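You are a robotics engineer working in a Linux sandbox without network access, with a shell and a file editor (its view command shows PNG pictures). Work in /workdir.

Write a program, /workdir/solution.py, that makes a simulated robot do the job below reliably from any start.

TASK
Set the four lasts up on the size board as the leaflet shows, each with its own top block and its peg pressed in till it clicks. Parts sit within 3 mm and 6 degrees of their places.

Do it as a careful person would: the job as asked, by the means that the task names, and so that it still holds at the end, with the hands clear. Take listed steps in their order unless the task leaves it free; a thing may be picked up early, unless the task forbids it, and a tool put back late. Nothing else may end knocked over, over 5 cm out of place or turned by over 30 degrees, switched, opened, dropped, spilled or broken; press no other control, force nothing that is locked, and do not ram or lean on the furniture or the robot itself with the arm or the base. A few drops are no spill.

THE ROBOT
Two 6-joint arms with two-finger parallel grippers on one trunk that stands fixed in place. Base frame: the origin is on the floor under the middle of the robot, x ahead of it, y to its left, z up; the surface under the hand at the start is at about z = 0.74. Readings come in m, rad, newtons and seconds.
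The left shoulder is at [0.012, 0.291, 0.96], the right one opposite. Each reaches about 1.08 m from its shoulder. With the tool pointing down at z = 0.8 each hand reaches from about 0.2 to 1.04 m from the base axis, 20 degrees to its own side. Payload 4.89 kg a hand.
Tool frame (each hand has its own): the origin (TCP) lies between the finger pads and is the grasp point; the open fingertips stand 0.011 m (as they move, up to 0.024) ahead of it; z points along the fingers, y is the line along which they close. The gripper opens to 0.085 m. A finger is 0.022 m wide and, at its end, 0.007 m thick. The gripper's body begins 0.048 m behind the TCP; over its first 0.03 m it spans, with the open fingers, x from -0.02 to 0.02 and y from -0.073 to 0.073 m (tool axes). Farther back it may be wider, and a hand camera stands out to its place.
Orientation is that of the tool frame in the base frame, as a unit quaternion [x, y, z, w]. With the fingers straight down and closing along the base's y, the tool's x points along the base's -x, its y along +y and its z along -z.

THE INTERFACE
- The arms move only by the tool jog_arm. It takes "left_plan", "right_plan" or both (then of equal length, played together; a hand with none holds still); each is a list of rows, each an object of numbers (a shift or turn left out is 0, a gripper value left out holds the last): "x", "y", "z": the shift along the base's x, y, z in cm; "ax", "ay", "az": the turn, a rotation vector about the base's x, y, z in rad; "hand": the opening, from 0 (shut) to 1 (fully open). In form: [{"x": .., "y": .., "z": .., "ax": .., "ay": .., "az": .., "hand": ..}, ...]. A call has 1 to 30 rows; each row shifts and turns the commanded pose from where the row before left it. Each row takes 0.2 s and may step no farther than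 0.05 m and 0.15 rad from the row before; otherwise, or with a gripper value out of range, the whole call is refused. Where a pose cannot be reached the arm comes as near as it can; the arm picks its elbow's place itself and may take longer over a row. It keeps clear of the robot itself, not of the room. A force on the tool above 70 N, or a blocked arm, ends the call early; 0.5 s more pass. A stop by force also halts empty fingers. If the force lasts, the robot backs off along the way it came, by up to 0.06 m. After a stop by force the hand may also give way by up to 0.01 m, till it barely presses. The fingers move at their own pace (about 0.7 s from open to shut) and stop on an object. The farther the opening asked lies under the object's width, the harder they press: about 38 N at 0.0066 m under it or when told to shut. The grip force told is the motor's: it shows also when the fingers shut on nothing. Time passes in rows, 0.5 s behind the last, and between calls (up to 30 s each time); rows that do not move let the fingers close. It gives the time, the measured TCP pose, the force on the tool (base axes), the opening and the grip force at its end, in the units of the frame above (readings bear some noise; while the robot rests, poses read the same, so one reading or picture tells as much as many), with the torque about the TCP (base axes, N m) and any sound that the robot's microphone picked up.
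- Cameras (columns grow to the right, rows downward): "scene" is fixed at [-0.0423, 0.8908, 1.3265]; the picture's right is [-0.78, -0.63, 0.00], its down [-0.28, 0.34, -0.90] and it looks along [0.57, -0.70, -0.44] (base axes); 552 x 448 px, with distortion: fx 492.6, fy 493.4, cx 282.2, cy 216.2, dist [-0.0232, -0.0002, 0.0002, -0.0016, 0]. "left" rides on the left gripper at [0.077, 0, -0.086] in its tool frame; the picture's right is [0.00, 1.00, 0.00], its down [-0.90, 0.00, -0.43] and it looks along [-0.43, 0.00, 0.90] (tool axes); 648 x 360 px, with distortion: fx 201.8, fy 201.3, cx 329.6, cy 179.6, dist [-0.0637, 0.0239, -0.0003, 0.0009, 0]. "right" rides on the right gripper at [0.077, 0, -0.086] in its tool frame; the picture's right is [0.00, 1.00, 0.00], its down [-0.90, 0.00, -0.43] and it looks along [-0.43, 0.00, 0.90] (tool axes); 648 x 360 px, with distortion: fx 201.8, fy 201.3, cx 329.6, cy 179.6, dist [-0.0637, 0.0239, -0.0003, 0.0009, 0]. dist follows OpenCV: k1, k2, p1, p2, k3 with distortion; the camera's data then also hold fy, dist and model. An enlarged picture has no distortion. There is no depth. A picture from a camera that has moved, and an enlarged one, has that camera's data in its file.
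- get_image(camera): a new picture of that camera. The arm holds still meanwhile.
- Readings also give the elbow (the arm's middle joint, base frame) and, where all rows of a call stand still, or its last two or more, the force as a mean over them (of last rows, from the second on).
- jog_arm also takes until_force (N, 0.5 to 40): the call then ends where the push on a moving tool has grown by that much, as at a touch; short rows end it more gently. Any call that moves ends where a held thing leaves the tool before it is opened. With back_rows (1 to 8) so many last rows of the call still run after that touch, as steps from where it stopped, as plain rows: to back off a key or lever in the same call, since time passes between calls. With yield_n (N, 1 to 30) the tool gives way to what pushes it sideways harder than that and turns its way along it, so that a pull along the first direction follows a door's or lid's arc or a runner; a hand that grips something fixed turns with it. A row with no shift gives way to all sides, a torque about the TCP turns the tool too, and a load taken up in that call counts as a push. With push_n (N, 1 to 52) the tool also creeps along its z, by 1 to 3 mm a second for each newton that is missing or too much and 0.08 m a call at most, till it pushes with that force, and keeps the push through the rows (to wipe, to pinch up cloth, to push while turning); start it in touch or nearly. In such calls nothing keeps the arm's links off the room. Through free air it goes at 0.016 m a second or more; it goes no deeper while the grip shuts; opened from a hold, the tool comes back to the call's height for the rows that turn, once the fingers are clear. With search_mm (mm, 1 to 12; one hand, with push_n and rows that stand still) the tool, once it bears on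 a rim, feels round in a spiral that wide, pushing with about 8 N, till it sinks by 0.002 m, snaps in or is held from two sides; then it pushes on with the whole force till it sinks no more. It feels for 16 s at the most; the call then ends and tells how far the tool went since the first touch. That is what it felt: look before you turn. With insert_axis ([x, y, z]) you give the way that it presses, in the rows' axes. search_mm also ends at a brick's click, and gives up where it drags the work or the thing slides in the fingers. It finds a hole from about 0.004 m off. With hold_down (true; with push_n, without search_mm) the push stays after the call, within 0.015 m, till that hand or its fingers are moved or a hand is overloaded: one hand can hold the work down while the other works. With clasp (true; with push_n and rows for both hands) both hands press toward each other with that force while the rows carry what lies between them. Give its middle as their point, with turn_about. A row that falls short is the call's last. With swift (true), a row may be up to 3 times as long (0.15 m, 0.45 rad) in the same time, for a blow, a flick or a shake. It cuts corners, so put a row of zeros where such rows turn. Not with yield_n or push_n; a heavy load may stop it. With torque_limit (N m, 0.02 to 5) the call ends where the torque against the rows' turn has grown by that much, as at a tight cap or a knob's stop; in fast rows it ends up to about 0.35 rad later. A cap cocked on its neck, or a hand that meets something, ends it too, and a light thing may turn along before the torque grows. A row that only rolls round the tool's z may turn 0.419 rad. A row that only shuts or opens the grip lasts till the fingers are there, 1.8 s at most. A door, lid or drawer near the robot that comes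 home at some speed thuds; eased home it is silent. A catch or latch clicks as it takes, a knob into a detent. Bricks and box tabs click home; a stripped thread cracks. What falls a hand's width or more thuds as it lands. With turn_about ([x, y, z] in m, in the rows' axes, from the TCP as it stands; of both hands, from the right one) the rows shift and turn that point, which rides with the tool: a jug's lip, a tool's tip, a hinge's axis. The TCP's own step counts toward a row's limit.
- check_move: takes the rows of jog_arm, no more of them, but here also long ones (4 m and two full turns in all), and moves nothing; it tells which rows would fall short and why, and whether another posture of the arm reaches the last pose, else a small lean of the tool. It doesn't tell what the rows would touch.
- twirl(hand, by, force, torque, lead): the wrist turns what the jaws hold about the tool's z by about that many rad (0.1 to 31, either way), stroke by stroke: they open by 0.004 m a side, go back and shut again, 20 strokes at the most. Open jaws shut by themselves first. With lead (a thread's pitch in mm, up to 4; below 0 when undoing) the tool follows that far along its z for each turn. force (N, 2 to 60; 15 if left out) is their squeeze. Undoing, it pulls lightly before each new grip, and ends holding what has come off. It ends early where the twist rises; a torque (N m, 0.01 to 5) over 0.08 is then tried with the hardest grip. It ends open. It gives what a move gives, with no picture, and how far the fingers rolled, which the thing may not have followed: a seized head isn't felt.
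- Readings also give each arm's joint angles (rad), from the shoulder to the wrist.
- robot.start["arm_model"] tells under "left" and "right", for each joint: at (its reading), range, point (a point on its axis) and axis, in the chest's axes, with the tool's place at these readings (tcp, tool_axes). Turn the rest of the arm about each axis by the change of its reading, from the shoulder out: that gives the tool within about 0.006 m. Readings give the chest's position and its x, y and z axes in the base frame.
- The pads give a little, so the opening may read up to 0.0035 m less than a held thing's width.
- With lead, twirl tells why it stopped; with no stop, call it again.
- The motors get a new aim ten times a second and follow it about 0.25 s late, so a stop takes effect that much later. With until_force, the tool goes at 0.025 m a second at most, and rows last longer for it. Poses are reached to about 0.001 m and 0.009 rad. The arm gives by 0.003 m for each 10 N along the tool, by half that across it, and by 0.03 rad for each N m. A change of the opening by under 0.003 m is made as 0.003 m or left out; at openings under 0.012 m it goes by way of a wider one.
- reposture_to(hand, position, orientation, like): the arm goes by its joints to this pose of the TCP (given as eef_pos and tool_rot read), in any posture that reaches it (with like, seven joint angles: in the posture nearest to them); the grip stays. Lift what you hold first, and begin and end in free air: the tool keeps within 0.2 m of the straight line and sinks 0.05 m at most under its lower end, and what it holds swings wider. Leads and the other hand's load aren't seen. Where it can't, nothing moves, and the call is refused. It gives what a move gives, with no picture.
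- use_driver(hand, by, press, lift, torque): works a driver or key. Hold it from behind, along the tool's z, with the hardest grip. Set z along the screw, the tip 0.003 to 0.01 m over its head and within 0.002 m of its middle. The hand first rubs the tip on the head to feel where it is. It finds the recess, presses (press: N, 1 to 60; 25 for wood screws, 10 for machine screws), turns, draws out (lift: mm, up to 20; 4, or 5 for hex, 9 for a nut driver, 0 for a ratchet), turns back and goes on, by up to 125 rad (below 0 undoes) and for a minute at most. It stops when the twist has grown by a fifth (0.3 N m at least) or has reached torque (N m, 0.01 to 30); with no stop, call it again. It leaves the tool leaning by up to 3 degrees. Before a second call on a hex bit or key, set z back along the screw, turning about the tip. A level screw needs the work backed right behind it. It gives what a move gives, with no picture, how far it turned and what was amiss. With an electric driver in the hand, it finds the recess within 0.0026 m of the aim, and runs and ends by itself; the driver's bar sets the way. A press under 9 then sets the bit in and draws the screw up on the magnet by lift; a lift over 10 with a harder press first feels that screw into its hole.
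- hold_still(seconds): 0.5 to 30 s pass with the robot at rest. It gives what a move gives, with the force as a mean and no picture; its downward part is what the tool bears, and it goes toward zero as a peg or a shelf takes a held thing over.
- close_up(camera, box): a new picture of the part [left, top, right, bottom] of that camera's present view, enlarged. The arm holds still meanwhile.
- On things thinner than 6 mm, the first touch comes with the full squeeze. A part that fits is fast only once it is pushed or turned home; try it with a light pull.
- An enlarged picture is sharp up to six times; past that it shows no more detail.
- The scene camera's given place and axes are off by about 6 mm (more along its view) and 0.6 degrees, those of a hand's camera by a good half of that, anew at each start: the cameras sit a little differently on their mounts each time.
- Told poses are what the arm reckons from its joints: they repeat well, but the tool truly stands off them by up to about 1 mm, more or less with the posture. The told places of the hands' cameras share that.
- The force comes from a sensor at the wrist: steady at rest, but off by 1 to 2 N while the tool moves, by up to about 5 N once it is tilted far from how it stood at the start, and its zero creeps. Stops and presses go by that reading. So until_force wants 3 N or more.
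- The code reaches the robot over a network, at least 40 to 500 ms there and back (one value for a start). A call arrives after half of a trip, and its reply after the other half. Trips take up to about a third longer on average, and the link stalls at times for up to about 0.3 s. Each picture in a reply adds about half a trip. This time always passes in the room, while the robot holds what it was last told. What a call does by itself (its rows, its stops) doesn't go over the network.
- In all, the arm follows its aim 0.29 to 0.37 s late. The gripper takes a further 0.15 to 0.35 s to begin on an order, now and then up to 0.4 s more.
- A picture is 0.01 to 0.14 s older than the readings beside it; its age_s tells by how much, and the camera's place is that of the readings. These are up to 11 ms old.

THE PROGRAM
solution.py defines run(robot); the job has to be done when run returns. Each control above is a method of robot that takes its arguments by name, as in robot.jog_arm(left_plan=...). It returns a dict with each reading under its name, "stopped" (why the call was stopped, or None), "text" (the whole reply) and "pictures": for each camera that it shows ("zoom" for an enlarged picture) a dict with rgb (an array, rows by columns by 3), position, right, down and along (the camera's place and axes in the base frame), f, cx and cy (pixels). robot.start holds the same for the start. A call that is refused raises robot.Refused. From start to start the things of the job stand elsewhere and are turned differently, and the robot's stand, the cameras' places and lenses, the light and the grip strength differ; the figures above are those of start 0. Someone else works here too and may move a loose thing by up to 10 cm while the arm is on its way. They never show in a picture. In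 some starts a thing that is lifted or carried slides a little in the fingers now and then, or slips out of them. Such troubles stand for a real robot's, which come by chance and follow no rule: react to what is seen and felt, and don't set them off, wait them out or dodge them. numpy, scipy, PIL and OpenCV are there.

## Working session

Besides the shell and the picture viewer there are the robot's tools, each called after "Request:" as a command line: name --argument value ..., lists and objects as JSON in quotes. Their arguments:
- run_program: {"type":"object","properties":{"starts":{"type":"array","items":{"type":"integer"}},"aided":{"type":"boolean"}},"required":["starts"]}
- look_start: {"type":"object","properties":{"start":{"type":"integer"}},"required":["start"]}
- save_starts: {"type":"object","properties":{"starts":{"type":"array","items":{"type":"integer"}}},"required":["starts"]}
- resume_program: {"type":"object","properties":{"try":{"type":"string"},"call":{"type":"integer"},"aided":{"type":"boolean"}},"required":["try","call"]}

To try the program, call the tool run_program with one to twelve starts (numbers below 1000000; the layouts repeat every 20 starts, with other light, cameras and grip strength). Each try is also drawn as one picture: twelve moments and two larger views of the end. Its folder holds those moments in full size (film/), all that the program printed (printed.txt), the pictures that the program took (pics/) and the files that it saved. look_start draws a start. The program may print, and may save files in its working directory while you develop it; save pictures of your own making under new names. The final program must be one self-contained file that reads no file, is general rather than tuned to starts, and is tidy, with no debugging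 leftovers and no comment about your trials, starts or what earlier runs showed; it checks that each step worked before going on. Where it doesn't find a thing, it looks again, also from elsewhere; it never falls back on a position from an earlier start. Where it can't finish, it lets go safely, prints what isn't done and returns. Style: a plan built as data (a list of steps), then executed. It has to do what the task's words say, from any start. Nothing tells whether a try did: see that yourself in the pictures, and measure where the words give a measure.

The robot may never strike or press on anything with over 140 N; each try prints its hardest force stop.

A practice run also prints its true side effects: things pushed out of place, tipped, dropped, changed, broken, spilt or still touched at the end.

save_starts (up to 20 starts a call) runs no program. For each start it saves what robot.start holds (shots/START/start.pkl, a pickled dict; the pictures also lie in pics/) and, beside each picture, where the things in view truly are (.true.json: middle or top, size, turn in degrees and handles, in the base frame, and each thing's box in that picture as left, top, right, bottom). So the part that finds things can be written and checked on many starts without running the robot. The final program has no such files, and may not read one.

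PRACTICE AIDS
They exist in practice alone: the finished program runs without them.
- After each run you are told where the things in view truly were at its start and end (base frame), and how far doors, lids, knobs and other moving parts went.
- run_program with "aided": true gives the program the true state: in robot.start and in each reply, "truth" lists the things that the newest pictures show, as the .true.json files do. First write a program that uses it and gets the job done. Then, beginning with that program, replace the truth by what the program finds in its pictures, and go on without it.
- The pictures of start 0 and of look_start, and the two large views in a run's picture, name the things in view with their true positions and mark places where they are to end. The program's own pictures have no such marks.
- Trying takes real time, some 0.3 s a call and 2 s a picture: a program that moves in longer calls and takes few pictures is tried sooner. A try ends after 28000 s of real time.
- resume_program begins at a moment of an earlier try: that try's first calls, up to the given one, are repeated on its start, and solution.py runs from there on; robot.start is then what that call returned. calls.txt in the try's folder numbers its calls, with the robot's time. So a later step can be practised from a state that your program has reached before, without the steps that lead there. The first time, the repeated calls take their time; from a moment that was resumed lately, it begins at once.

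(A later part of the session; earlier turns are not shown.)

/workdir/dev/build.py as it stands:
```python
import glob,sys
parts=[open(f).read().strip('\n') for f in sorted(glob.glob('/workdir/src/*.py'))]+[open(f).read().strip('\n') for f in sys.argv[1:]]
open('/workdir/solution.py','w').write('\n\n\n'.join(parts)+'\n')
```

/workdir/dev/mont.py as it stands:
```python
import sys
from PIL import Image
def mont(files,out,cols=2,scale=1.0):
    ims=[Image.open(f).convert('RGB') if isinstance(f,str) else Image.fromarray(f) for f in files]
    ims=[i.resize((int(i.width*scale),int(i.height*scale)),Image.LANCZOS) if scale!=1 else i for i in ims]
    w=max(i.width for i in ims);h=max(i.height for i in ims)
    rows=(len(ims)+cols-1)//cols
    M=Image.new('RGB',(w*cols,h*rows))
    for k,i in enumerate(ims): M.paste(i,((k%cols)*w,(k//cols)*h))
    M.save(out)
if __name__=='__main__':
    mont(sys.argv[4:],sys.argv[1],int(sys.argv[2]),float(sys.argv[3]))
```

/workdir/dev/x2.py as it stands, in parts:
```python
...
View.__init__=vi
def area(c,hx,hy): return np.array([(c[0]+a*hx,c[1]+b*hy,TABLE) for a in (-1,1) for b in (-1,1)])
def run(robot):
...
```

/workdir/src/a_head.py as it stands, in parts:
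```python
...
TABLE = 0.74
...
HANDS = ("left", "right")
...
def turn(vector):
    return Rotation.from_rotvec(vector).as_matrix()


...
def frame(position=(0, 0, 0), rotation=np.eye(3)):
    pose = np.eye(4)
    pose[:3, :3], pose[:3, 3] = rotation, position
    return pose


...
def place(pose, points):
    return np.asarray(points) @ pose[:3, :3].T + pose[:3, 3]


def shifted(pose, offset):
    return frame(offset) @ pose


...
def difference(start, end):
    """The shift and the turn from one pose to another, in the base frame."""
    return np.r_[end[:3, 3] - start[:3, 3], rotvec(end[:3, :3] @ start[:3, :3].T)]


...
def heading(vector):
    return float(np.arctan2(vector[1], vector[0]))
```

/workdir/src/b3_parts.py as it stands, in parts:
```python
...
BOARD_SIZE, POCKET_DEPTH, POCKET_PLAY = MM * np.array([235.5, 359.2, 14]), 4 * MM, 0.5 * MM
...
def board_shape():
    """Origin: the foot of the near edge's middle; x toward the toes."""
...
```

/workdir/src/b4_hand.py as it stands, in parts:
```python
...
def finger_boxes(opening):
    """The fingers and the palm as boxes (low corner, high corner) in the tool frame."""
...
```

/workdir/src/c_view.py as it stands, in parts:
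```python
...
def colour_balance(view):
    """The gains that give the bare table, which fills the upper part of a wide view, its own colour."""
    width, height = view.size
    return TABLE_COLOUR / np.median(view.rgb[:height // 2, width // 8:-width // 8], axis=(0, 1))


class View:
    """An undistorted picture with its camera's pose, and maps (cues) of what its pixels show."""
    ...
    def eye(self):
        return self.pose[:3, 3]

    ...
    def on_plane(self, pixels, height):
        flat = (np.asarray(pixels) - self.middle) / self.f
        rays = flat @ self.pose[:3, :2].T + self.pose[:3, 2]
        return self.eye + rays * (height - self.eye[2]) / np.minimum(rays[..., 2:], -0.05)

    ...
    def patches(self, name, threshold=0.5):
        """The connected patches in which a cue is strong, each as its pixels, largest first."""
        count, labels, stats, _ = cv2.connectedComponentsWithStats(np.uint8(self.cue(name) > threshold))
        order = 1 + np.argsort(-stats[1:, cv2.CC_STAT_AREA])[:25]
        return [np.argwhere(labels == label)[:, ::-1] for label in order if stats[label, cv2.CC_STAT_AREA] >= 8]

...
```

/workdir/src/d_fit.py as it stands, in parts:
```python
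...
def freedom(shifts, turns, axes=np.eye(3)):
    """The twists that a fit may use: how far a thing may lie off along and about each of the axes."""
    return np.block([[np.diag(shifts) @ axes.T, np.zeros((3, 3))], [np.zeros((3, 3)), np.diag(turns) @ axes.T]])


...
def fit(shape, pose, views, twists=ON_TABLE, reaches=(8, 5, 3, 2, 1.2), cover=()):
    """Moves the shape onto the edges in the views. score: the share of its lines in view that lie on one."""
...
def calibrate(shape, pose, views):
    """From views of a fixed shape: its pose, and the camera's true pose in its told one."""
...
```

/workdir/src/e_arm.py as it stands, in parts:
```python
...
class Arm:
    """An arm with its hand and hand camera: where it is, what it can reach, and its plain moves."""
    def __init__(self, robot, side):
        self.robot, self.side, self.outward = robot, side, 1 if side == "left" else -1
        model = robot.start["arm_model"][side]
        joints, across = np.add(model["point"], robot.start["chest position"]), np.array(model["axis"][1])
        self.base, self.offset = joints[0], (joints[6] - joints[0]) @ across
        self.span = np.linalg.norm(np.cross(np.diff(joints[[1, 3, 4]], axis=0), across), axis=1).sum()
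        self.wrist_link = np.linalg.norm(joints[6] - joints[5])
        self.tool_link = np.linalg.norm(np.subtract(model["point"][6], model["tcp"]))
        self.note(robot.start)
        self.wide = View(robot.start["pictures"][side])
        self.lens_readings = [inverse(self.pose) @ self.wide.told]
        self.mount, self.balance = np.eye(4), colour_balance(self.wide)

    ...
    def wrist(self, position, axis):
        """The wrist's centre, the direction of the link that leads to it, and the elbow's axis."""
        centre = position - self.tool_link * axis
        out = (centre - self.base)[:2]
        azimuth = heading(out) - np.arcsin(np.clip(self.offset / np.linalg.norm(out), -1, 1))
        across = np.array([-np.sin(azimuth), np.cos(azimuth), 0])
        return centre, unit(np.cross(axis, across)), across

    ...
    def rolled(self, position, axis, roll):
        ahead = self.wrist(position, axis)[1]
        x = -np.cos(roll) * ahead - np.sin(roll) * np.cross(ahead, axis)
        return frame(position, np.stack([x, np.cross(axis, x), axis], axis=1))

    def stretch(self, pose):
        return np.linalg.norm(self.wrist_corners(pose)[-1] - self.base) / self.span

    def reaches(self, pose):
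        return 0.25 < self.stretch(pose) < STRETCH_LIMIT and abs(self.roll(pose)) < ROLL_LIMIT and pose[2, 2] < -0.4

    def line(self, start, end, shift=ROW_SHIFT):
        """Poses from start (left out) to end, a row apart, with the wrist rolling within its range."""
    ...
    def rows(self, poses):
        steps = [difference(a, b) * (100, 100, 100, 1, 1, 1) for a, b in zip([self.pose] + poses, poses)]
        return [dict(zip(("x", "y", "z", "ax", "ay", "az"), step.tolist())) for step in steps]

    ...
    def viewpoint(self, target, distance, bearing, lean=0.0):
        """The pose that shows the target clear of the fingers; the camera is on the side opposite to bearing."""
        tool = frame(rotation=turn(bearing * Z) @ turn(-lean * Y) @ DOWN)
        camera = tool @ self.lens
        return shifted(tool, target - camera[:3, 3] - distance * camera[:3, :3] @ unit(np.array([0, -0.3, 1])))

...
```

Request:
run_program --starts '[21,22,24,25,26,27,28,29,30]' --aided true

```text
start 21: the program ran to its end; ended at 68 s after 39 calls; force stops 0; side effects: none; picture: runs/009_start21/film.png
truly, at the start (base frame, m): red-toed last middle [0.354, -0.42, 0.77], turned -116.0 degrees; red-striped top block middle [0.435, 0.447, 0.758], turned 10.0 degrees; yellow-toed last middle [0.617, 0.174, 0.773], turned 16.0 degrees; yellow-striped top block middle [0.825, -0.467, 0.759], turned 116.0 degrees; blue-toed last middle [0.523, -0.296, 0.775], turned -5.0 degrees; blue-striped top block middle [0.745, 0.418, 0.761], turned 58.0 degrees; white-toed last middle [0.404, 0.238, 0.778], turned -148.0 degrees; white-striped top block middle [0.724, -0.403, 0.762], turned -156.0 degrees; locking peg middle [0.843, 0.326, 0.746], turned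 -96.0 degrees; locking peg middle [0.622, -0.398, 0.746], turned -48.0 degrees; locking peg middle [0.589, -0.493, 0.778], turned -90.0 degrees; locking peg middle [0.645, 0.373, 0.78], turned -90.0 degrees; last leaflet middle [0.837, -0.07, 0.873], turned -87.0 degrees
truly, at the end (base frame, m): red-toed last middle [0.354, -0.42, 0.77], turned -116.0 degrees; red-striped top block middle [0.435, 0.447, 0.758], turned 10.0 degrees; yellow-toed last middle [0.617, 0.174, 0.773], turned 16.0 degrees; yellow-striped top block middle [0.825, -0.467, 0.759], turned 116.0 degrees; blue-toed last middle [0.523, -0.296, 0.775], turned -5.0 degrees; blue-striped top block middle [0.745, 0.418, 0.761], turned 58.0 degrees; white-toed last middle [0.404, 0.238, 0.778], turned -148.0 degrees; white-striped top block middle [0.724, -0.403, 0.762], turned -156.0 degrees; locking peg middle [0.843, 0.326, 0.746], turned -96.0 degrees; locking peg middle [0.622, -0.398, 0.746], turned -48.0 degrees; locking peg middle [0.589, -0.493, 0.778], turned -90.0 degrees; locking peg middle [0.645, 0.373, 0.78], turned -90.0 degrees
seed 1.00 1.00 1.00 [ 0.464  -0.0595] [ 1.1 -2.8 -0.9]
seed 0.99 1.00 1.00 [ 0.4646 -0.0589] [-2.1 -0.4 -5.8]

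start 22: the program ran to its end; ended at 73 s after 39 calls; force stops 0; side effects: none; picture: runs/009_start22/film.png
truly, at the start (base frame, m): red-toed last middle [0.674, -0.278, 0.77], turned -6.0 degrees; red-striped top block middle [0.88, 0.382, 0.758], turned 3.0 degrees; yellow-toed last middle [0.475, 0.281, 0.773], turned 8.0 degrees; yellow-striped top block middle [0.694, -0.18, 0.759], turned 17.0 degrees; blue-toed last middle [0.481, -0.183, 0.775], turned 11.0 degrees; blue-striped top block middle [0.846, 0.291, 0.761], turned 95.0 degrees; white-toed last middle [0.564, 0.39, 0.778], turned 8.0 degrees; white-striped top block middle [0.729, -0.389, 0.762], turned 160.0 degrees; locking peg middle [0.71, 0.5, 0.746], turned 9.0 degrees; locking peg middle [0.559, -0.451, 0.746], turned 48.0 degrees; locking peg middle [0.589, -0.393, 0.778], turned -90.0 degrees; locking peg middle [0.645, 0.473, 0.78], turned -90.0 degrees; last leaflet middle [0.855, -0.002, 0.873], turned -89.0 degrees
truly, at the end (base frame, m): red-toed last middle [0.674, -0.278, 0.77], turned -6.0 degrees; red-striped top block middle [0.88, 0.382, 0.758], turned 3.0 degrees; yellow-toed last middle [0.475, 0.281, 0.773], turned 8.0 degrees; yellow-striped top block middle [0.694, -0.18, 0.759], turned 17.0 degrees; blue-toed last middle [0.481, -0.183, 0.775], turned 11.0 degrees; blue-striped top block middle [0.846, 0.291, 0.761], turned 95.0 degrees; white-toed last middle [0.564, 0.39, 0.778], turned 8.0 degrees; white-striped top block middle [0.729, -0.389, 0.762], turned 160.0 degrees; locking peg middle [0.71, 0.5, 0.746], turned 9.0 degrees; locking peg middle [0.559, -0.451, 0.746], turned 48.0 degrees; locking peg middle [0.589, -0.393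, 0.778], turned -90.0 degrees; locking peg middle [0.645, 0.473, 0.78], turned -90.0 degrees
seed 1.00 1.00 1.00 [0.4643 0.041 ] [ 1.4 -3.2 -0.4]
seed 1.00 1.00 1.00 [0.4646 0.0406] [ 0.1 -2.6 -0.8]

start 24: the program ran to its end; ended at 73 s after 39 calls; force stops 0; side effects: none; picture: runs/009_start24/film.png
truly, at the start (base frame, m): red-toed last middle [0.506, -0.231, 0.77], turned -12.0 degrees; red-striped top block middle [0.707, 0.633, 0.758], turned 80.0 degrees; yellow-toed last middle [0.485, 0.326, 0.773], turned 177.0 degrees; yellow-striped top block middle [0.727, -0.373, 0.759], turned -46.0 degrees; blue-toed last middle [0.606, -0.126, 0.775], turned -179.0 degrees; blue-striped top block middle [0.708, 0.346, 0.761], turned -127.0 degrees; white-toed last middle [0.69, 0.449, 0.778], turned 2.0 degrees; white-striped top block middle [0.546, -0.449, 0.762], turned 21.0 degrees; locking peg middle [0.54, 0.466, 0.746], turned 70.0 degrees; locking peg middle [0.763, -0.189, 0.746], turned 75.0 degrees; locking peg middle [0.589, -0.343, 0.778], turned -90.0 degrees; locking peg middle [0.645, 0.523, 0.78], turned -90.0 degrees; last leaflet middle [0.876, 0.101, 0.873], turned -90.0 degrees
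truly, at the end (base frame, m): red-toed last middle [0.506, -0.231, 0.77], turned -12.0 degrees; red-striped top block middle [0.707, 0.633, 0.758], turned 80.0 degrees; yellow-toed last middle [0.485, 0.326, 0.773], turned 177.0 degrees; yellow-striped top block middle [0.727, -0.373, 0.759], turned -46.0 degrees; blue-toed last middle [0.606, -0.126, 0.775], turned -179.0 degrees; blue-striped top block middle [0.708, 0.346, 0.761], turned -127.0 degrees; white-toed last middle [0.69, 0.449, 0.778], turned 2.0 degrees; white-striped top block middle [0.546, -0.449, 0.762], turned 21.0 degrees; locking peg middle [0.54, 0.466, 0.746], turned 70.0 degrees; locking peg middle [0.763, -0.189, 0.746], turned 75.0 degrees; locking peg middle [0.589, -0.343, 0.778], turned -90.0 degrees; locking peg middle [0.645, 0.523, 0.78], turned -90.0 degrees
seed 1.00 1.00 1.00 [0.4643 0.0905] [ 0.2 -0.8 -0.6]
seed 0.80 1.00 1.00 [0.4642 0.0901] [ -2.7  -1.3 -10.1]

start 25: the program ran to its end; ended at 73 s after 39 calls; force stops 0; side effects: none; picture: runs/009_start25/film.png
truly, at the start (base frame, m): red-toed last middle [0.43, -0.346, 0.77], turned -91.0 degrees; red-striped top block middle [0.616, 0.572, 0.758], turned -84.0 degrees; yellow-toed last middle [0.531, 0.327, 0.773], turned 0.0 degrees; yellow-striped top block middle [0.727, -0.395, 0.759], turned -76.0 degrees; blue-toed last middle [0.556, -0.203, 0.775], turned -6.0 degrees; blue-striped top block middle [0.744, 0.349, 0.761], turned 44.0 degrees; white-toed last middle [0.468, 0.487, 0.778], turned 119.0 degrees; white-striped top block middle [0.556, -0.483, 0.762], turned -48.0 degrees; locking peg middle [0.656, 0.317, 0.746], turned -145.0 degrees; locking peg middle [0.695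, -0.145, 0.746], turned -168.0 degrees; locking peg middle [0.589, -0.393, 0.778], turned -90.0 degrees; locking peg middle [0.645, 0.473, 0.78], turned -90.0 degrees; last leaflet middle [0.869, 0.053, 0.873], turned -93.0 degrees
truly, at the end (base frame, m): red-toed last middle [0.43, -0.346, 0.77], turned -91.0 degrees; red-striped top block middle [0.616, 0.572, 0.758], turned -84.0 degrees; yellow-toed last middle [0.531, 0.327, 0.773], turned 0.0 degrees; yellow-striped top block middle [0.727, -0.395, 0.759], turned -76.0 degrees; blue-toed last middle [0.556, -0.203, 0.775], turned -6.0 degrees; blue-striped top block middle [0.744, 0.349, 0.761], turned 44.0 degrees; white-toed last middle [0.468, 0.487, 0.778], turned 119.0 degrees; white-striped top block middle [0.556, -0.483, 0.762], turned -48.0 degrees; locking peg middle [0.656, 0.317, 0.746], turned -145.0 degrees; locking peg middle [0.695, -0.145, 0.746], turned -168.0 degrees; locking peg middle [0.589, -0.393, 0.778], turned -90.0 degrees; locking peg middle [0.645, 0.473, 0.78], turned -90.0 degrees
seed 1.00 1.00 1.00 [0.4631 0.041 ] [ 0.5 -0.  -0.1]
seed 1.00 1.00 1.00 [0.4637 0.041 ] [ 0.4  2.9 -0.2]

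start 26: the program ran to its end; ended at 83 s after 39 calls; force stops 0; side effects: none; picture: runs/009_start26/film.png
truly, at the start (base frame, m): red-toed last middle [0.515, -0.441, 0.77], turned 84.0 degrees; red-striped top block middle [0.824, 0.227, 0.758], turned -102.0 degrees; yellow-toed last middle [0.591, 0.227, 0.773], turned 5.0 degrees; yellow-striped top block middle [0.749, -0.401, 0.759], turned -111.0 degrees; blue-toed last middle [0.582, -0.263, 0.775], turned -172.0 degrees; blue-striped top block middle [0.876, 0.328, 0.761], turned -40.0 degrees; white-toed last middle [0.584, 0.389, 0.778], turned 130.0 degrees; white-striped top block middle [0.73, -0.301, 0.762], turned 100.0 degrees; locking peg middle [0.766, 0.118, 0.746], turned 7.0 degrees; locking peg middle [0.619, -0.373, 0.746], turned -102.0 degrees; locking peg middle [0.639, -0.443, 0.778], turned -90.0 degrees; locking peg middle [0.695, 0.423, 0.78], turned -90.0 degrees; last leaflet middle [0.904, -0.06, 0.873], turned -87.0 degrees
truly, at the end (base frame, m): red-toed last middle [0.515, -0.441, 0.77], turned 84.0 degrees; red-striped top block middle [0.824, 0.227, 0.758], turned -102.0 degrees; yellow-toed last middle [0.591, 0.227, 0.773], turned 5.0 degrees; yellow-striped top block middle [0.749, -0.401, 0.759], turned -111.0 degrees; blue-toed last middle [0.582, -0.263, 0.775], turned -172.0 degrees; blue-striped top block middle [0.876, 0.328, 0.761], turned -40.0 degrees; white-toed last middle [0.584, 0.389, 0.778], turned 130.0 degrees; white-striped top block middle [0.73, -0.301, 0.762], turned 100.0 degrees; locking peg middle [0.766, 0.118, 0.746], turned 7.0 degrees; locking peg middle [0.619, -0.373, 0.746], turned -102.0 degrees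; locking peg middle [0.639, -0.443, 0.778], turned -90.0 degrees; locking peg middle [0.695, 0.423, 0.78], turned -90.0 degrees
seed 1.00 1.00 1.00 [ 0.5142 -0.0097] [-2.8  0.3  5.5]
seed 0.68 1.00 1.00 [ 0.5136 -0.0093] [ 3.7  3.7 -6.3]

start 27: the program ran to its end; ended at 68 s after 39 calls; force stops 0; side effects: none; picture: runs/009_start27/film.png
truly, at the start (base frame, m): red-toed last middle [0.647, -0.305, 0.77], turned 4.0 degrees; red-striped top block middle [0.889, 0.298, 0.758], turned -85.0 degrees; yellow-toed last middle [0.479, 0.232, 0.773], turned 5.0 degrees; yellow-striped top block middle [0.719, -0.385, 0.759], turned -11.0 degrees; blue-toed last middle [0.465, -0.258, 0.775], turned -4.0 degrees; blue-striped top block middle [0.802, 0.438, 0.761], turned -106.0 degrees; white-toed last middle [0.592, 0.337, 0.778], turned -8.0 degrees; white-striped top block middle [0.807, -0.303, 0.762], turned -161.0 degrees; locking peg middle [0.806, 0.278, 0.746], turned 64.0 degrees; locking peg middle [0.545, -0.392, 0.746], turned -58.0 degrees; locking peg middle [0.589, -0.443, 0.778], turned -90.0 degrees; locking peg middle [0.645, 0.423, 0.78], turned -90.0 degrees; last leaflet middle [0.844, -0.008, 0.873], turned -90.0 degrees
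truly, at the end (base frame, m): red-toed last middle [0.647, -0.305, 0.77], turned 4.0 degrees; red-striped top block middle [0.889, 0.298, 0.758], turned -85.0 degrees; yellow-toed last middle [0.479, 0.232, 0.773], turned 5.0 degrees; yellow-striped top block middle [0.719, -0.385, 0.759], turned -11.0 degrees; blue-toed last middle [0.465, -0.258, 0.775], turned -4.0 degrees; blue-striped top block middle [0.802, 0.438, 0.761], turned -106.0 degrees; white-toed last middle [0.592, 0.337, 0.778], turned -8.0 degrees; white-striped top block middle [0.807, -0.303, 0.762], turned -161.0 degrees; locking peg middle [0.806, 0.278, 0.746], turned 64.0 degrees; locking peg middle [0.545, -0.392, 0.746], turned -58.0 degrees; locking peg middle [0.589, -0.443, 0.778], turned -90.0 degrees; locking peg middle [0.645, 0.423, 0.78], turned -90.0 degrees
seed 1.00 1.00 1.00 [ 0.464  -0.0092] [ 0.1 -1.7 -3.6]
seed 1.00 1.00 1.00 [ 0.4641 -0.009 ] [ 0.3  1.  -2.1]

start 28: the program ran to its end; ended at 67 s after 39 calls; force stops 0; side effects: none; picture: runs/009_start28/film.png
truly, at the start (base frame, m): red-toed last middle [0.685, -0.354, 0.77], turned 159.0 degrees; red-striped top block middle [0.829, 0.033, 0.758], turned -43.0 degrees; yellow-toed last middle [0.697, 0.251, 0.773], turned -6.0 degrees; yellow-striped top block middle [0.937, -0.435, 0.759], turned -158.0 degrees; blue-toed last middle [0.683, -0.246, 0.775], turned 0.0 degrees; blue-striped top block middle [0.837, 0.197, 0.761], turned -96.0 degrees; white-toed last middle [0.905, 0.361, 0.778], turned -102.0 degrees; white-striped top block middle [0.919, -0.296, 0.762], turned 141.0 degrees; locking peg middle [0.565, 0.398, 0.746], turned 13.0 degrees; locking peg middle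 [0.855, -0.417, 0.746], turned -9.0 degrees; locking peg middle [0.689, -0.443, 0.778], turned -90.0 degrees; locking peg middle [0.745, 0.423, 0.78], turned -90.0 degrees
truly, at the end (base frame, m): red-toed last middle [0.685, -0.354, 0.77], turned 159.0 degrees; red-striped top block middle [0.829, 0.033, 0.758], turned -43.0 degrees; yellow-toed last middle [0.697, 0.251, 0.773], turned -6.0 degrees; yellow-striped top block middle [0.937, -0.435, 0.759], turned -158.0 degrees; blue-toed last middle [0.683, -0.246, 0.775], turned 0.0 degrees; blue-striped top block middle [0.837, 0.197, 0.761], turned -96.0 degrees; white-toed last middle [0.905, 0.361, 0.778], turned -102.0 degrees; white-striped top block middle [0.919, -0.296, 0.762], turned 141.0 degrees; locking peg middle [0.565, 0.398, 0.746], turned 13.0 degrees; locking peg middle [0.855, -0.417, 0.746], turned -9.0 degrees; locking peg middle [0.689, -0.443, 0.778], turned -90.0 degrees; locking peg middle [0.745, 0.423, 0.78], turned -90.0 degrees
seed 1.00 1.00 1.00 [ 0.5634 -0.0095] [0.5 0.6 2.3]
seed 1.00 1.00 1.00 [ 0.5635 -0.0094] [ 0.7 -1.9 -4.2]

start 29: the program crashed; ended at 47 s after 25 calls; force stops 0; side effects: none; picture: runs/009_start29/film.png
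truly, at the start (base frame, m): red-toed last middle [0.717, -0.308, 0.77], turned 0.0 degrees; red-striped top block middle [0.659, 0.568, 0.758], turned -58.0 degrees; yellow-toed last middle [0.744, 0.295, 0.773], turned 168.0 degrees; yellow-striped top block middle [0.713, -0.462, 0.759], turned -146.0 degrees; blue-toed last middle [0.686, -0.211, 0.775], turned 6.0 degrees; blue-striped top block middle [0.917, 0.492, 0.761], turned 39.0 degrees; white-toed last middle [0.671, 0.426, 0.778], turned -17.0 degrees; white-striped top block middle [0.954, -0.194, 0.762], turned -72.0 degrees; locking peg middle [0.833, 0.468, 0.746], turned -72.0 degrees; locking peg middle [0.599, -0.311, 0.746], turned -121.0 degrees; locking peg middle [0.739, -0.393, 0.778], turned -90.0 degrees; locking peg middle [0.795, 0.473, 0.78], turned -90.0 degrees
truly, at the end (base frame, m): red-toed last middle [0.717, -0.308, 0.77], turned 0.0 degrees; red-striped top block middle [0.659, 0.568, 0.758], turned -58.0 degrees; yellow-toed last middle [0.744, 0.295, 0.773], turned 168.0 degrees; yellow-striped top block middle [0.713, -0.462, 0.759], turned -146.0 degrees; blue-toed last middle [0.686, -0.211, 0.775], turned 6.0 degrees; blue-striped top block middle [0.917, 0.492, 0.761], turned 39.0 degrees; white-toed last middle [0.671, 0.426, 0.778], turned -17.0 degrees; white-striped top block middle [0.954, -0.194, 0.762], turned -72.0 degrees; locking peg middle [0.833, 0.468, 0.746], turned -72.0 degrees; locking peg middle [0.599, -0.311, 0.746], turned -121.0 degrees; locking peg middle [0.739, -0.393, 0.778], turned -90.0 degrees; locking peg middle [0.795, 0.473, 0.78], turned -90.0 degrees; last leaflet middle [0.996, 0.096, 0.873], turned -89.0 degrees
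seed 1.00 1.00 1.00 [0.6134 0.0405] [-1.1 -0.9 -1.6]
seed 1.00 1.00 Traceback (most recent call last):
  File "<frozen runpy>", line 203, in _run_module_as_main
  File "<frozen runpy>", line 88, in _run_code
  File "solution.py", line 750, in run
    az=heading(a.wrist(C,-Z)[1]); a.go(a.viewpoint(C,d,az+roll,l)); views.append(a.picture(place(f.pose,B.points),'cal'))
                                  ~~~~^^^^^^^^^^^^^^^^^^^^^^^^^^^^
  File "solution.py", line 687, in go
    raise Setback(f"the {self.side} hand did not get where it was sent ({self.reply['stopped']})")
<run_path>.Setback: the right hand did not get where it was sent (None)

start 30: the program crashed; ended at 51 s after 24 calls; force stops 0; side effects: none; picture: runs/009_start30/film.png
truly, at the start (base frame, m): red-toed last middle [0.714, -0.201, 0.77], turned 33.0 degrees; red-striped top block middle [0.702, 0.359, 0.758], turned -82.0 degrees; yellow-toed last middle [0.949, 0.451, 0.773], turned -39.0 degrees; yellow-striped top block middle [0.999, -0.156, 0.759], turned 87.0 degrees; blue-toed last middle [0.871, -0.251, 0.775], turned -87.0 degrees; blue-striped top block middle [0.786, 0.43, 0.761], turned 128.0 degrees; white-toed last middle [0.501, 0.348, 0.778], turned 146.0 degrees; white-striped top block middle [0.662, -0.378, 0.762], turned -159.0 degrees; locking peg middle [0.619, 0.621, 0.746], turned -169.0 degrees; locking peg middle [0.664, -0.1, 0.746], turned -132.0 degrees; locking peg middle [0.739, -0.343, 0.778], turned -90.0 degrees; locking peg middle [0.795, 0.523, 0.78], turned -90.0 degrees; last leaflet middle [0.989, 0.127, 0.873], turned -91.0 degrees
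truly, at the end (base frame, m): red-toed last middle [0.714, -0.201, 0.77], turned 33.0 degrees; red-striped top block middle [0.702, 0.359, 0.758], turned -82.0 degrees; yellow-toed last middle [0.949, 0.451, 0.773], turned -39.0 degrees; yellow-striped top block middle [0.999, -0.156, 0.759], turned 87.0 degrees; blue-toed last middle [0.871, -0.251, 0.775], turned -87.0 degrees; blue-striped top block middle [0.786, 0.43, 0.761], turned 128.0 degrees; white-toed last middle [0.501, 0.348, 0.778], turned 146.0 degrees; white-striped top block middle [0.662, -0.378, 0.762], turned -159.0 degrees; locking peg middle [0.619, 0.621, 0.746], turned -169.0 degrees; locking peg middle [0.664, -0.1, 0.746], turned -132.0 degrees; locking peg middle [0.739, -0.343, 0.778], turned -90.0 degrees; locking peg middle [0.795, 0.523, 0.78], turned -90.0 degrees; last leaflet middle [0.989, 0.127, 0.873], turned -91.0 degrees
seed 0.99 1.00 0.99 [0.6151 0.0887] [ 3.   0.1 -2.8]
seed 0.98 1.00 Traceback (most recent call last):
  File "<frozen runpy>", line 203, in _run_module_as_main
  File "<frozen runpy>", line 88, in _run_code
  File "solution.py", line 750, in run
    az=heading(a.wrist(C,-Z)[1]); a.go(a.viewpoint(C,d,az+roll,l)); views.append(a.picture(place(f.pose,B.points),'cal'))
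                                  ~~~~^^^^^^^^^^^^^^^^^^^^^^^^^^^^
  File "solution.py", line 687, in go
    raise Setback(f"the {self.side} hand did not get where it was sent ({self.reply['stopped']})")
<run_path>.Setback: the right hand did not get where it was sent (None)
```

```bash
cd /workdir && cat >> dev/lib.py <<'EOF'
class FakeRobot:
    def __init__(s,n): s.start=pickle.load(open(f'/workdir/shots/{n%20}/start.pkl','rb'))
def load_survey(path):
    L=pickle.load(open(path,'rb')); out={}
    for h in HANDS:
        R=[l for l in L if l['side']==h]; bal=colour_balance(View(R[0]['pic']))
        for l in R:
            v=l['v']=View(l['pic'],np.eye(4),bal); v.tool=l['tool']; v.fingers=finger_boxes(l['opening']); v.tag=l['tag']; v.side=h
        out[h]=[l['v'] for l in R]
    return out
def board_seed(v,B):
    px=v.patches('wood')[0]; (cx,cy),size,ang=cv2.minAreaRect(np.float32(v.on_plane(px,TABLE+BOARD_SIZE[2])[:,:2])); fits=[]
    for k in range(4):
        R=turn(Z*(np.radians(ang)+k*np.pi/2)); fits.append(fit(B,frame(np.r_[cx,cy,TABLE]-R[:,0]*BOARD_SIZE[0]/2,R),[v],reaches=(20,12,8,5,3)))
    return max(fits,key=lambda f:f.score)
EOF
cat > dev/calf.py <<'EOF'
exec(open('dev/lib.py').read())
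B=board_shape()
a=Arm(FakeRobot(9),'right'); C=np.array([0.731,0.04,0.747])
for roll,d,l in [(-2.3,0.33,0.25),(-0.8,0.24,0),(0.8,0.33,0.25),(2.3,0.24,0)]:
    P=a.viewpoint(C,d,heading(a.wrist(C,-Z)[1])+roll,l); print('stretch %.3f'%a.stretch(P),end=' ')
print()
for p in sorted(glob.glob('runs/00[89]_*/log.pkl')):
    S=load_survey(p); o=[]
    for h in HANDS:
        f=board_seed(S[h][0],B); V=[v for v in S[h] if v.tag=='cal']
        f,m=calibrate(B,f.pose,V)
        zs=[]
        for v in S[h][:5]:
            v.pose=v.told@m; g=fit(B,f.pose,[v],freedom((0.03,0.03,0.03),(0.1,0.1,0.1)),(2,1.5,1.2)); zs.append((place(g.pose,B.centre)-place(f.pose,B.centre))*1000)
        zs=np.array(zs)
        o.append(f"{m[2,3]*1000:5.1f} dz {zs[:,2].round(1)} xy {np.hypot(zs[:,0],zs[:,1]).round(1)}")
    print(p[9:16],*o,sep=' | ')
EOF
python3 dev/calf.py
```

```text
stretch 0.910 stretch 0.844 stretch 0.764 stretch 0.790 
start20 |   2.0 dz [-0.2 -0.2  0.2  0.2 -0.2] xy [0.5 0.  0.2 0.  0.2] |  -3.1 dz [-0.3  0.  -0.1  0.4  0. ] xy [0.5 0.1 0.1 0.2 0.1]
start23 |   1.6 dz [ 0.  -0.   0.3  0.2  0.2] xy [0.  0.2 0.2 0.1 0.1] |  -4.0 dz [-0.   0.1  0.2  0.2 -0. ] xy [0.2 0.2 0.2 0.1 0.2]
start21 |  -0.9 dz [-1.2 -0.   0.1  0.3 -0.1] xy [1.1 0.1 0.2 0.1 0.1] |  -5.8 dz [-0.4 -0.1  0.1  0.3  0.1] xy [0.2 0.2 0.2 0.1 0. ]
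start22 |  -0.4 dz [0.1 0.1 0.2 0.1 0. ] xy [0.6 0.1 0.1 0.1 0.1] |  -0.8 dz [-0.1 -0.1 -0.3  0.5  0.2] xy [0.1 0.2 0.3 0.2 0.2]
start24 |  -0.6 dz [-0.  -0.1  0.2  0.3  0.1] xy [0.4 0.  0.3 0.2 0.3] | -10.1 dz [-0.6 -0.3  0.   0.2 -0. ] xy [0.3 0.2 0.  0.1 0.1]
start25 |  -0.1 dz [-0.5  0.6  0.4  0.  -0. ] xy [1.6 0.1 0.3 0.1 0.2] |  -0.2 dz [-0.3 -0.2 -0.   0.3 -0.1] xy [0.5 0.1 0.1 0.  0.1]
start26 |   5.5 dz [-0.7  0.2  0.1 -0.   0.1] xy [1.  0.1 0.3 0.3 0.1] |  -6.3 dz [-1.   0.1 -0.2  0.2 -0. ] xy [0.7 0.1 0.2 0.3 0.3]
start27 |  -3.6 dz [-0.6  0.   0.2  0.  -0.2] xy [0.6 0.2 0.3 0.2 0.3] |  -2.1 dz [-0.8  0.2 -0.1  0.3  0.1] xy [0.4 0.  0.1 0.3 0.2]
start28 |   2.3 dz [-1.1  0.4  0.4 -0.1 -0.2] xy [1.4 0.1 0.1 0.2 0.1] |  -4.2 dz [-0.3  0.1 -0.3  0.3  0.2] xy [1.1 0.3 0.2 0.2 0.3]
```

```bash
cd /workdir && tail -3 runs/009_start29/calls.txt runs/009_start30/calls.txt; python3 - <<'EOF'
p='/workdir/dev/x2.py'; s=open(p).read()
s=s.replace("def area(","""_go=Arm.go
def go(self,*w,**k):
    p0=self.pose
    try: _go(self,*w,**k)
    except Setback:
        print('FAIL from',p0[:3,3],self.roll(p0),'to',w[-1][:3,3],w[-1][:3,2],self.roll(w[-1]),self.stretch(w[-1]),'miss',difference(self.pose,w[-1]),self.reply[self.side+'_joint angles'],self.reply['text'][-500:])
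        print(self.robot.check_move(**{self.side+'_plan':self.rows(self.line(self.pose,w[-1]))[:30]})['text'][:900])
Arm.go=go
def area(""")
open(p,'w').write(s)
EOF
python3 dev/build.py dev/x2.py
```

```text
tail: option used in invalid context -- 3
```

Request:
run_program --starts '[29,30]' --aided true

```text
start 29: the program ran to its end; ended at 72 s after 41 calls; force stops 0; side effects: none; picture: runs/010_start29/film.png
truly, at the start (base frame, m): red-toed last middle [0.717, -0.308, 0.77], turned 0.0 degrees; red-striped top block middle [0.659, 0.568, 0.758], turned -58.0 degrees; yellow-toed last middle [0.744, 0.295, 0.773], turned 168.0 degrees; yellow-striped top block middle [0.713, -0.462, 0.759], turned -146.0 degrees; blue-toed last middle [0.686, -0.211, 0.775], turned 6.0 degrees; blue-striped top block middle [0.917, 0.492, 0.761], turned 39.0 degrees; white-toed last middle [0.671, 0.426, 0.778], turned -17.0 degrees; white-striped top block middle [0.954, -0.194, 0.762], turned -72.0 degrees; locking peg middle [0.833, 0.468, 0.746], turned -72.0 degrees; locking peg middle [0.599, -0.311, 0.746], turned -121.0 degrees; locking peg middle [0.739, -0.393, 0.778], turned -90.0 degrees; locking peg middle [0.795, 0.473, 0.78], turned -90.0 degrees
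truly, at the end (base frame, m): red-toed last middle [0.717, -0.308, 0.77], turned 0.0 degrees; red-striped top block middle [0.659, 0.568, 0.758], turned -58.0 degrees; yellow-toed last middle [0.744, 0.295, 0.773], turned 168.0 degrees; yellow-striped top block middle [0.713, -0.462, 0.759], turned -146.0 degrees; blue-toed last middle [0.686, -0.211, 0.775], turned 6.0 degrees; blue-striped top block middle [0.917, 0.492, 0.761], turned 39.0 degrees; white-toed last middle [0.671, 0.426, 0.778], turned -17.0 degrees; white-striped top block middle [0.954, -0.194, 0.762], turned -72.0 degrees; locking peg middle [0.833, 0.468, 0.746], turned -72.0 degrees; locking peg middle [0.599, -0.311, 0.746], turned -121.0 degrees; locking peg middle [0.739, -0.393, 0.778], turned -90.0 degrees; locking peg middle [0.795, 0.473, 0.78], turned -90.0 degrees
seed 1.00 1.00 1.00 [0.6133 0.0403] [-1.2 -1.6 -1.8]
seed 1.00 1.00 FAIL from [0.54   0.0306 1.0873] -0.566396455125949 to [0.735  0.071  0.9868] [-0.0714 -0.2369 -0.9689] -2.3768186084711553 0.9032929865939723 miss [ 0.0035  0.0023 -0.0001 -0.0099 -0.0017 -0.022 ] [0.517, 1.213, 0.0, 0.019, 1.059, 1.738, 2.37] rque: [-0.03, 0.0, 0.0]
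right_opening: 0.0852
right_finger_force: 0.0
right_joint angles: [0.517, 1.213, 0.0, 0.019, 1.059, 1.738, 2.37]
right_elbow: [0.4029, -0.2181, 1.1091]
right hand out of reach, approached as far as the arm can: row 1 (row 1: joint 3 at its end (1 is at the shoulder); short by 0.004 m and 0.035 rad)
right joints allow a turn about the tool's z of: [0.698, -5.411]
chest position: [0.0001, 0.0001, 0.9601]
chest axes: [[1.0, 0.0, 0.0001], [0.0, 1.0, 0.0], [-0.0001, 0.0, 1.0]]
right hand would fall short: row 1 (row 1: joint 3 at its end (1 is at the shoulder); short by 0.004 m and 0.017 rad; no clear posture reaches the last pose from here; it does with the tool turned by [0.122, -0.227, 0.052] rad about the base axes)
1.00 [0.6142 0.0407] [1.1 4.2 3.2]

start 30: the program ran to its end; ended at 79 s after 40 calls; force stops 0; side effects: none; picture: runs/010_start30/film.png
truly, at the start (base frame, m): red-toed last middle [0.714, -0.201, 0.77], turned 33.0 degrees; red-striped top block middle [0.702, 0.359, 0.758], turned -82.0 degrees; yellow-toed last middle [0.949, 0.451, 0.773], turned -39.0 degrees; yellow-striped top block middle [0.999, -0.156, 0.759], turned 87.0 degrees; blue-toed last middle [0.871, -0.251, 0.775], turned -87.0 degrees; blue-striped top block middle [0.786, 0.43, 0.761], turned 128.0 degrees; white-toed last middle [0.501, 0.348, 0.778], turned 146.0 degrees; white-striped top block middle [0.662, -0.378, 0.762], turned -159.0 degrees; locking peg middle [0.619, 0.621, 0.746], turned -169.0 degrees; locking peg middle [0.664, -0.1, 0.746], turned -132.0 degrees; locking peg middle [0.739, -0.343, 0.778], turned -90.0 degrees; locking peg middle [0.795, 0.523, 0.78], turned -90.0 degrees; last leaflet middle [0.989, 0.127,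 0.873], turned -91.0 degrees
truly, at the end (base frame, m): red-toed last middle [0.714, -0.201, 0.77], turned 33.0 degrees; red-striped top block middle [0.702, 0.359, 0.758], turned -82.0 degrees; yellow-toed last middle [0.949, 0.451, 0.773], turned -39.0 degrees; yellow-striped top block middle [0.999, -0.156, 0.759], turned 87.0 degrees; blue-toed last middle [0.871, -0.251, 0.775], turned -87.0 degrees; blue-striped top block middle [0.786, 0.43, 0.761], turned 128.0 degrees; white-toed last middle [0.501, 0.348, 0.778], turned 146.0 degrees; white-striped top block middle [0.662, -0.378, 0.762], turned -159.0 degrees; locking peg middle [0.619, 0.621, 0.746], turned -169.0 degrees; locking peg middle [0.664, -0.1, 0.746], turned -132.0 degrees; locking peg middle [0.739, -0.343, 0.778], turned -90.0 degrees; locking peg middle [0.795, 0.523, 0.78], turned -90.0 degrees
seed 0.99 1.00 1.00 [0.6152 0.0889] [ 3.3  0.1 -2.8]
seed 0.99 1.00 FAIL from [0.5397 0.0304 1.0874] -0.556331746318375 to [0.7415 0.1209 0.9867] [-0.0596 -0.2401 -0.9689] -2.374569410914787 0.9454163431520091 miss [ 0.0321  0.0157 -0.0154 -0.0517 -0.0311 -0.2768] [0.564, 1.196, 0.0, 0.019, 1.08, 1.726, 2.107] st_torque: [0.0, 0.08, 0.0]
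right_opening: 0.0853
right_finger_force: 0.0
right_joint angles: [0.564, 1.196, 0.0, 0.019, 1.08, 1.726, 2.107]
right_elbow: [0.3901, -0.203, 1.116]
right hand out of reach, approached as far as the arm can: row 13 (row 13: joint 3 at its end (1 is at the shoulder); short by 0.007 m and 0.052 rad)
right joints allow a turn about the tool's z of: [0.873, -5.061]
chest position: [0.0001, -0.0, 0.96]
chest axes: [[1.0, 0.0, 0.0001], [0.0, 1.0, 0.0], [-0.0001, 0.0, 1.0]]
right hand would fall short: row 1, 2, 3 (row 1: joint 3 at its end (1 is at the shoulder); short by 0.012 m and 0.07 rad; no clear posture reaches the last pose from here; it does with the tool turned by [0.506, -0.122, 0.0] rad about the base axes)
1.00 [0.6144 0.0918] [ 1.1  2.4 -7.7]
```

```bash
cd /workdir && python3 - <<'EOF'
p='/workdir/src/e_arm.py'; s=open(p).read()
s=s.replace('''        self.wrist_link = np.linalg.norm(joints[6] - joints[5])
        self.tool_link = np.linalg.norm(np.subtract(model["point"][6], model["tcp"]))
''','''        self.wrist_link = abs((joints[6] - joints[5]) @ model["axis"][5])
        self.tool_link = abs(np.subtract(model["tcp"], model["point"][5]) @ model["axis"][6])
''')
open(p,'w').write(s)
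p='/workdir/dev/x2.py'; s=open(p).read()
s=s.replace("az=heading(a.wrist(C,-Z)[1]); a.go(a.viewpoint(C,d,az+roll,l));","az=heading(a.wrist(C,-Z)[1]); P=a.viewpoint(C,d,az+roll,l)\n            while not a.reaches(P): P=shifted(P,-0.01*a.wrist(C,-Z)[1])\n            a.go(P);")
open(p,'w').write(s)
exec(open('/workdir/dev/lib.py').read())
for h in HANDS:
    a=Arm(FakeRobot(0),h); q=a.reply[h+'_joint angles']; print(a.wrist_link,a.tool_link,a.stretch(a.pose),np.sqrt(.425**2+.392**2+2*.425*.392*np.cos(q[3]))/.817,a.roll(a.pose),q[6])
P=a.rolled(np.array([0.735,0.071,0.9868]),np.array([-0.0714,-0.2369,-0.9689]),-2.37); print(a.stretch(P))
EOF
python3 dev/build.py dev/x2.py
```

```text
0.10004691999999996 0.24198128 0.6722981049407584 0.6722148259070033 0.35992124804885617 0.358
0.10001741999999994 0.24202006 0.7626123997376097 0.7627074305528883 0.11109795878721061 -0.112
1.0079375185301194
```

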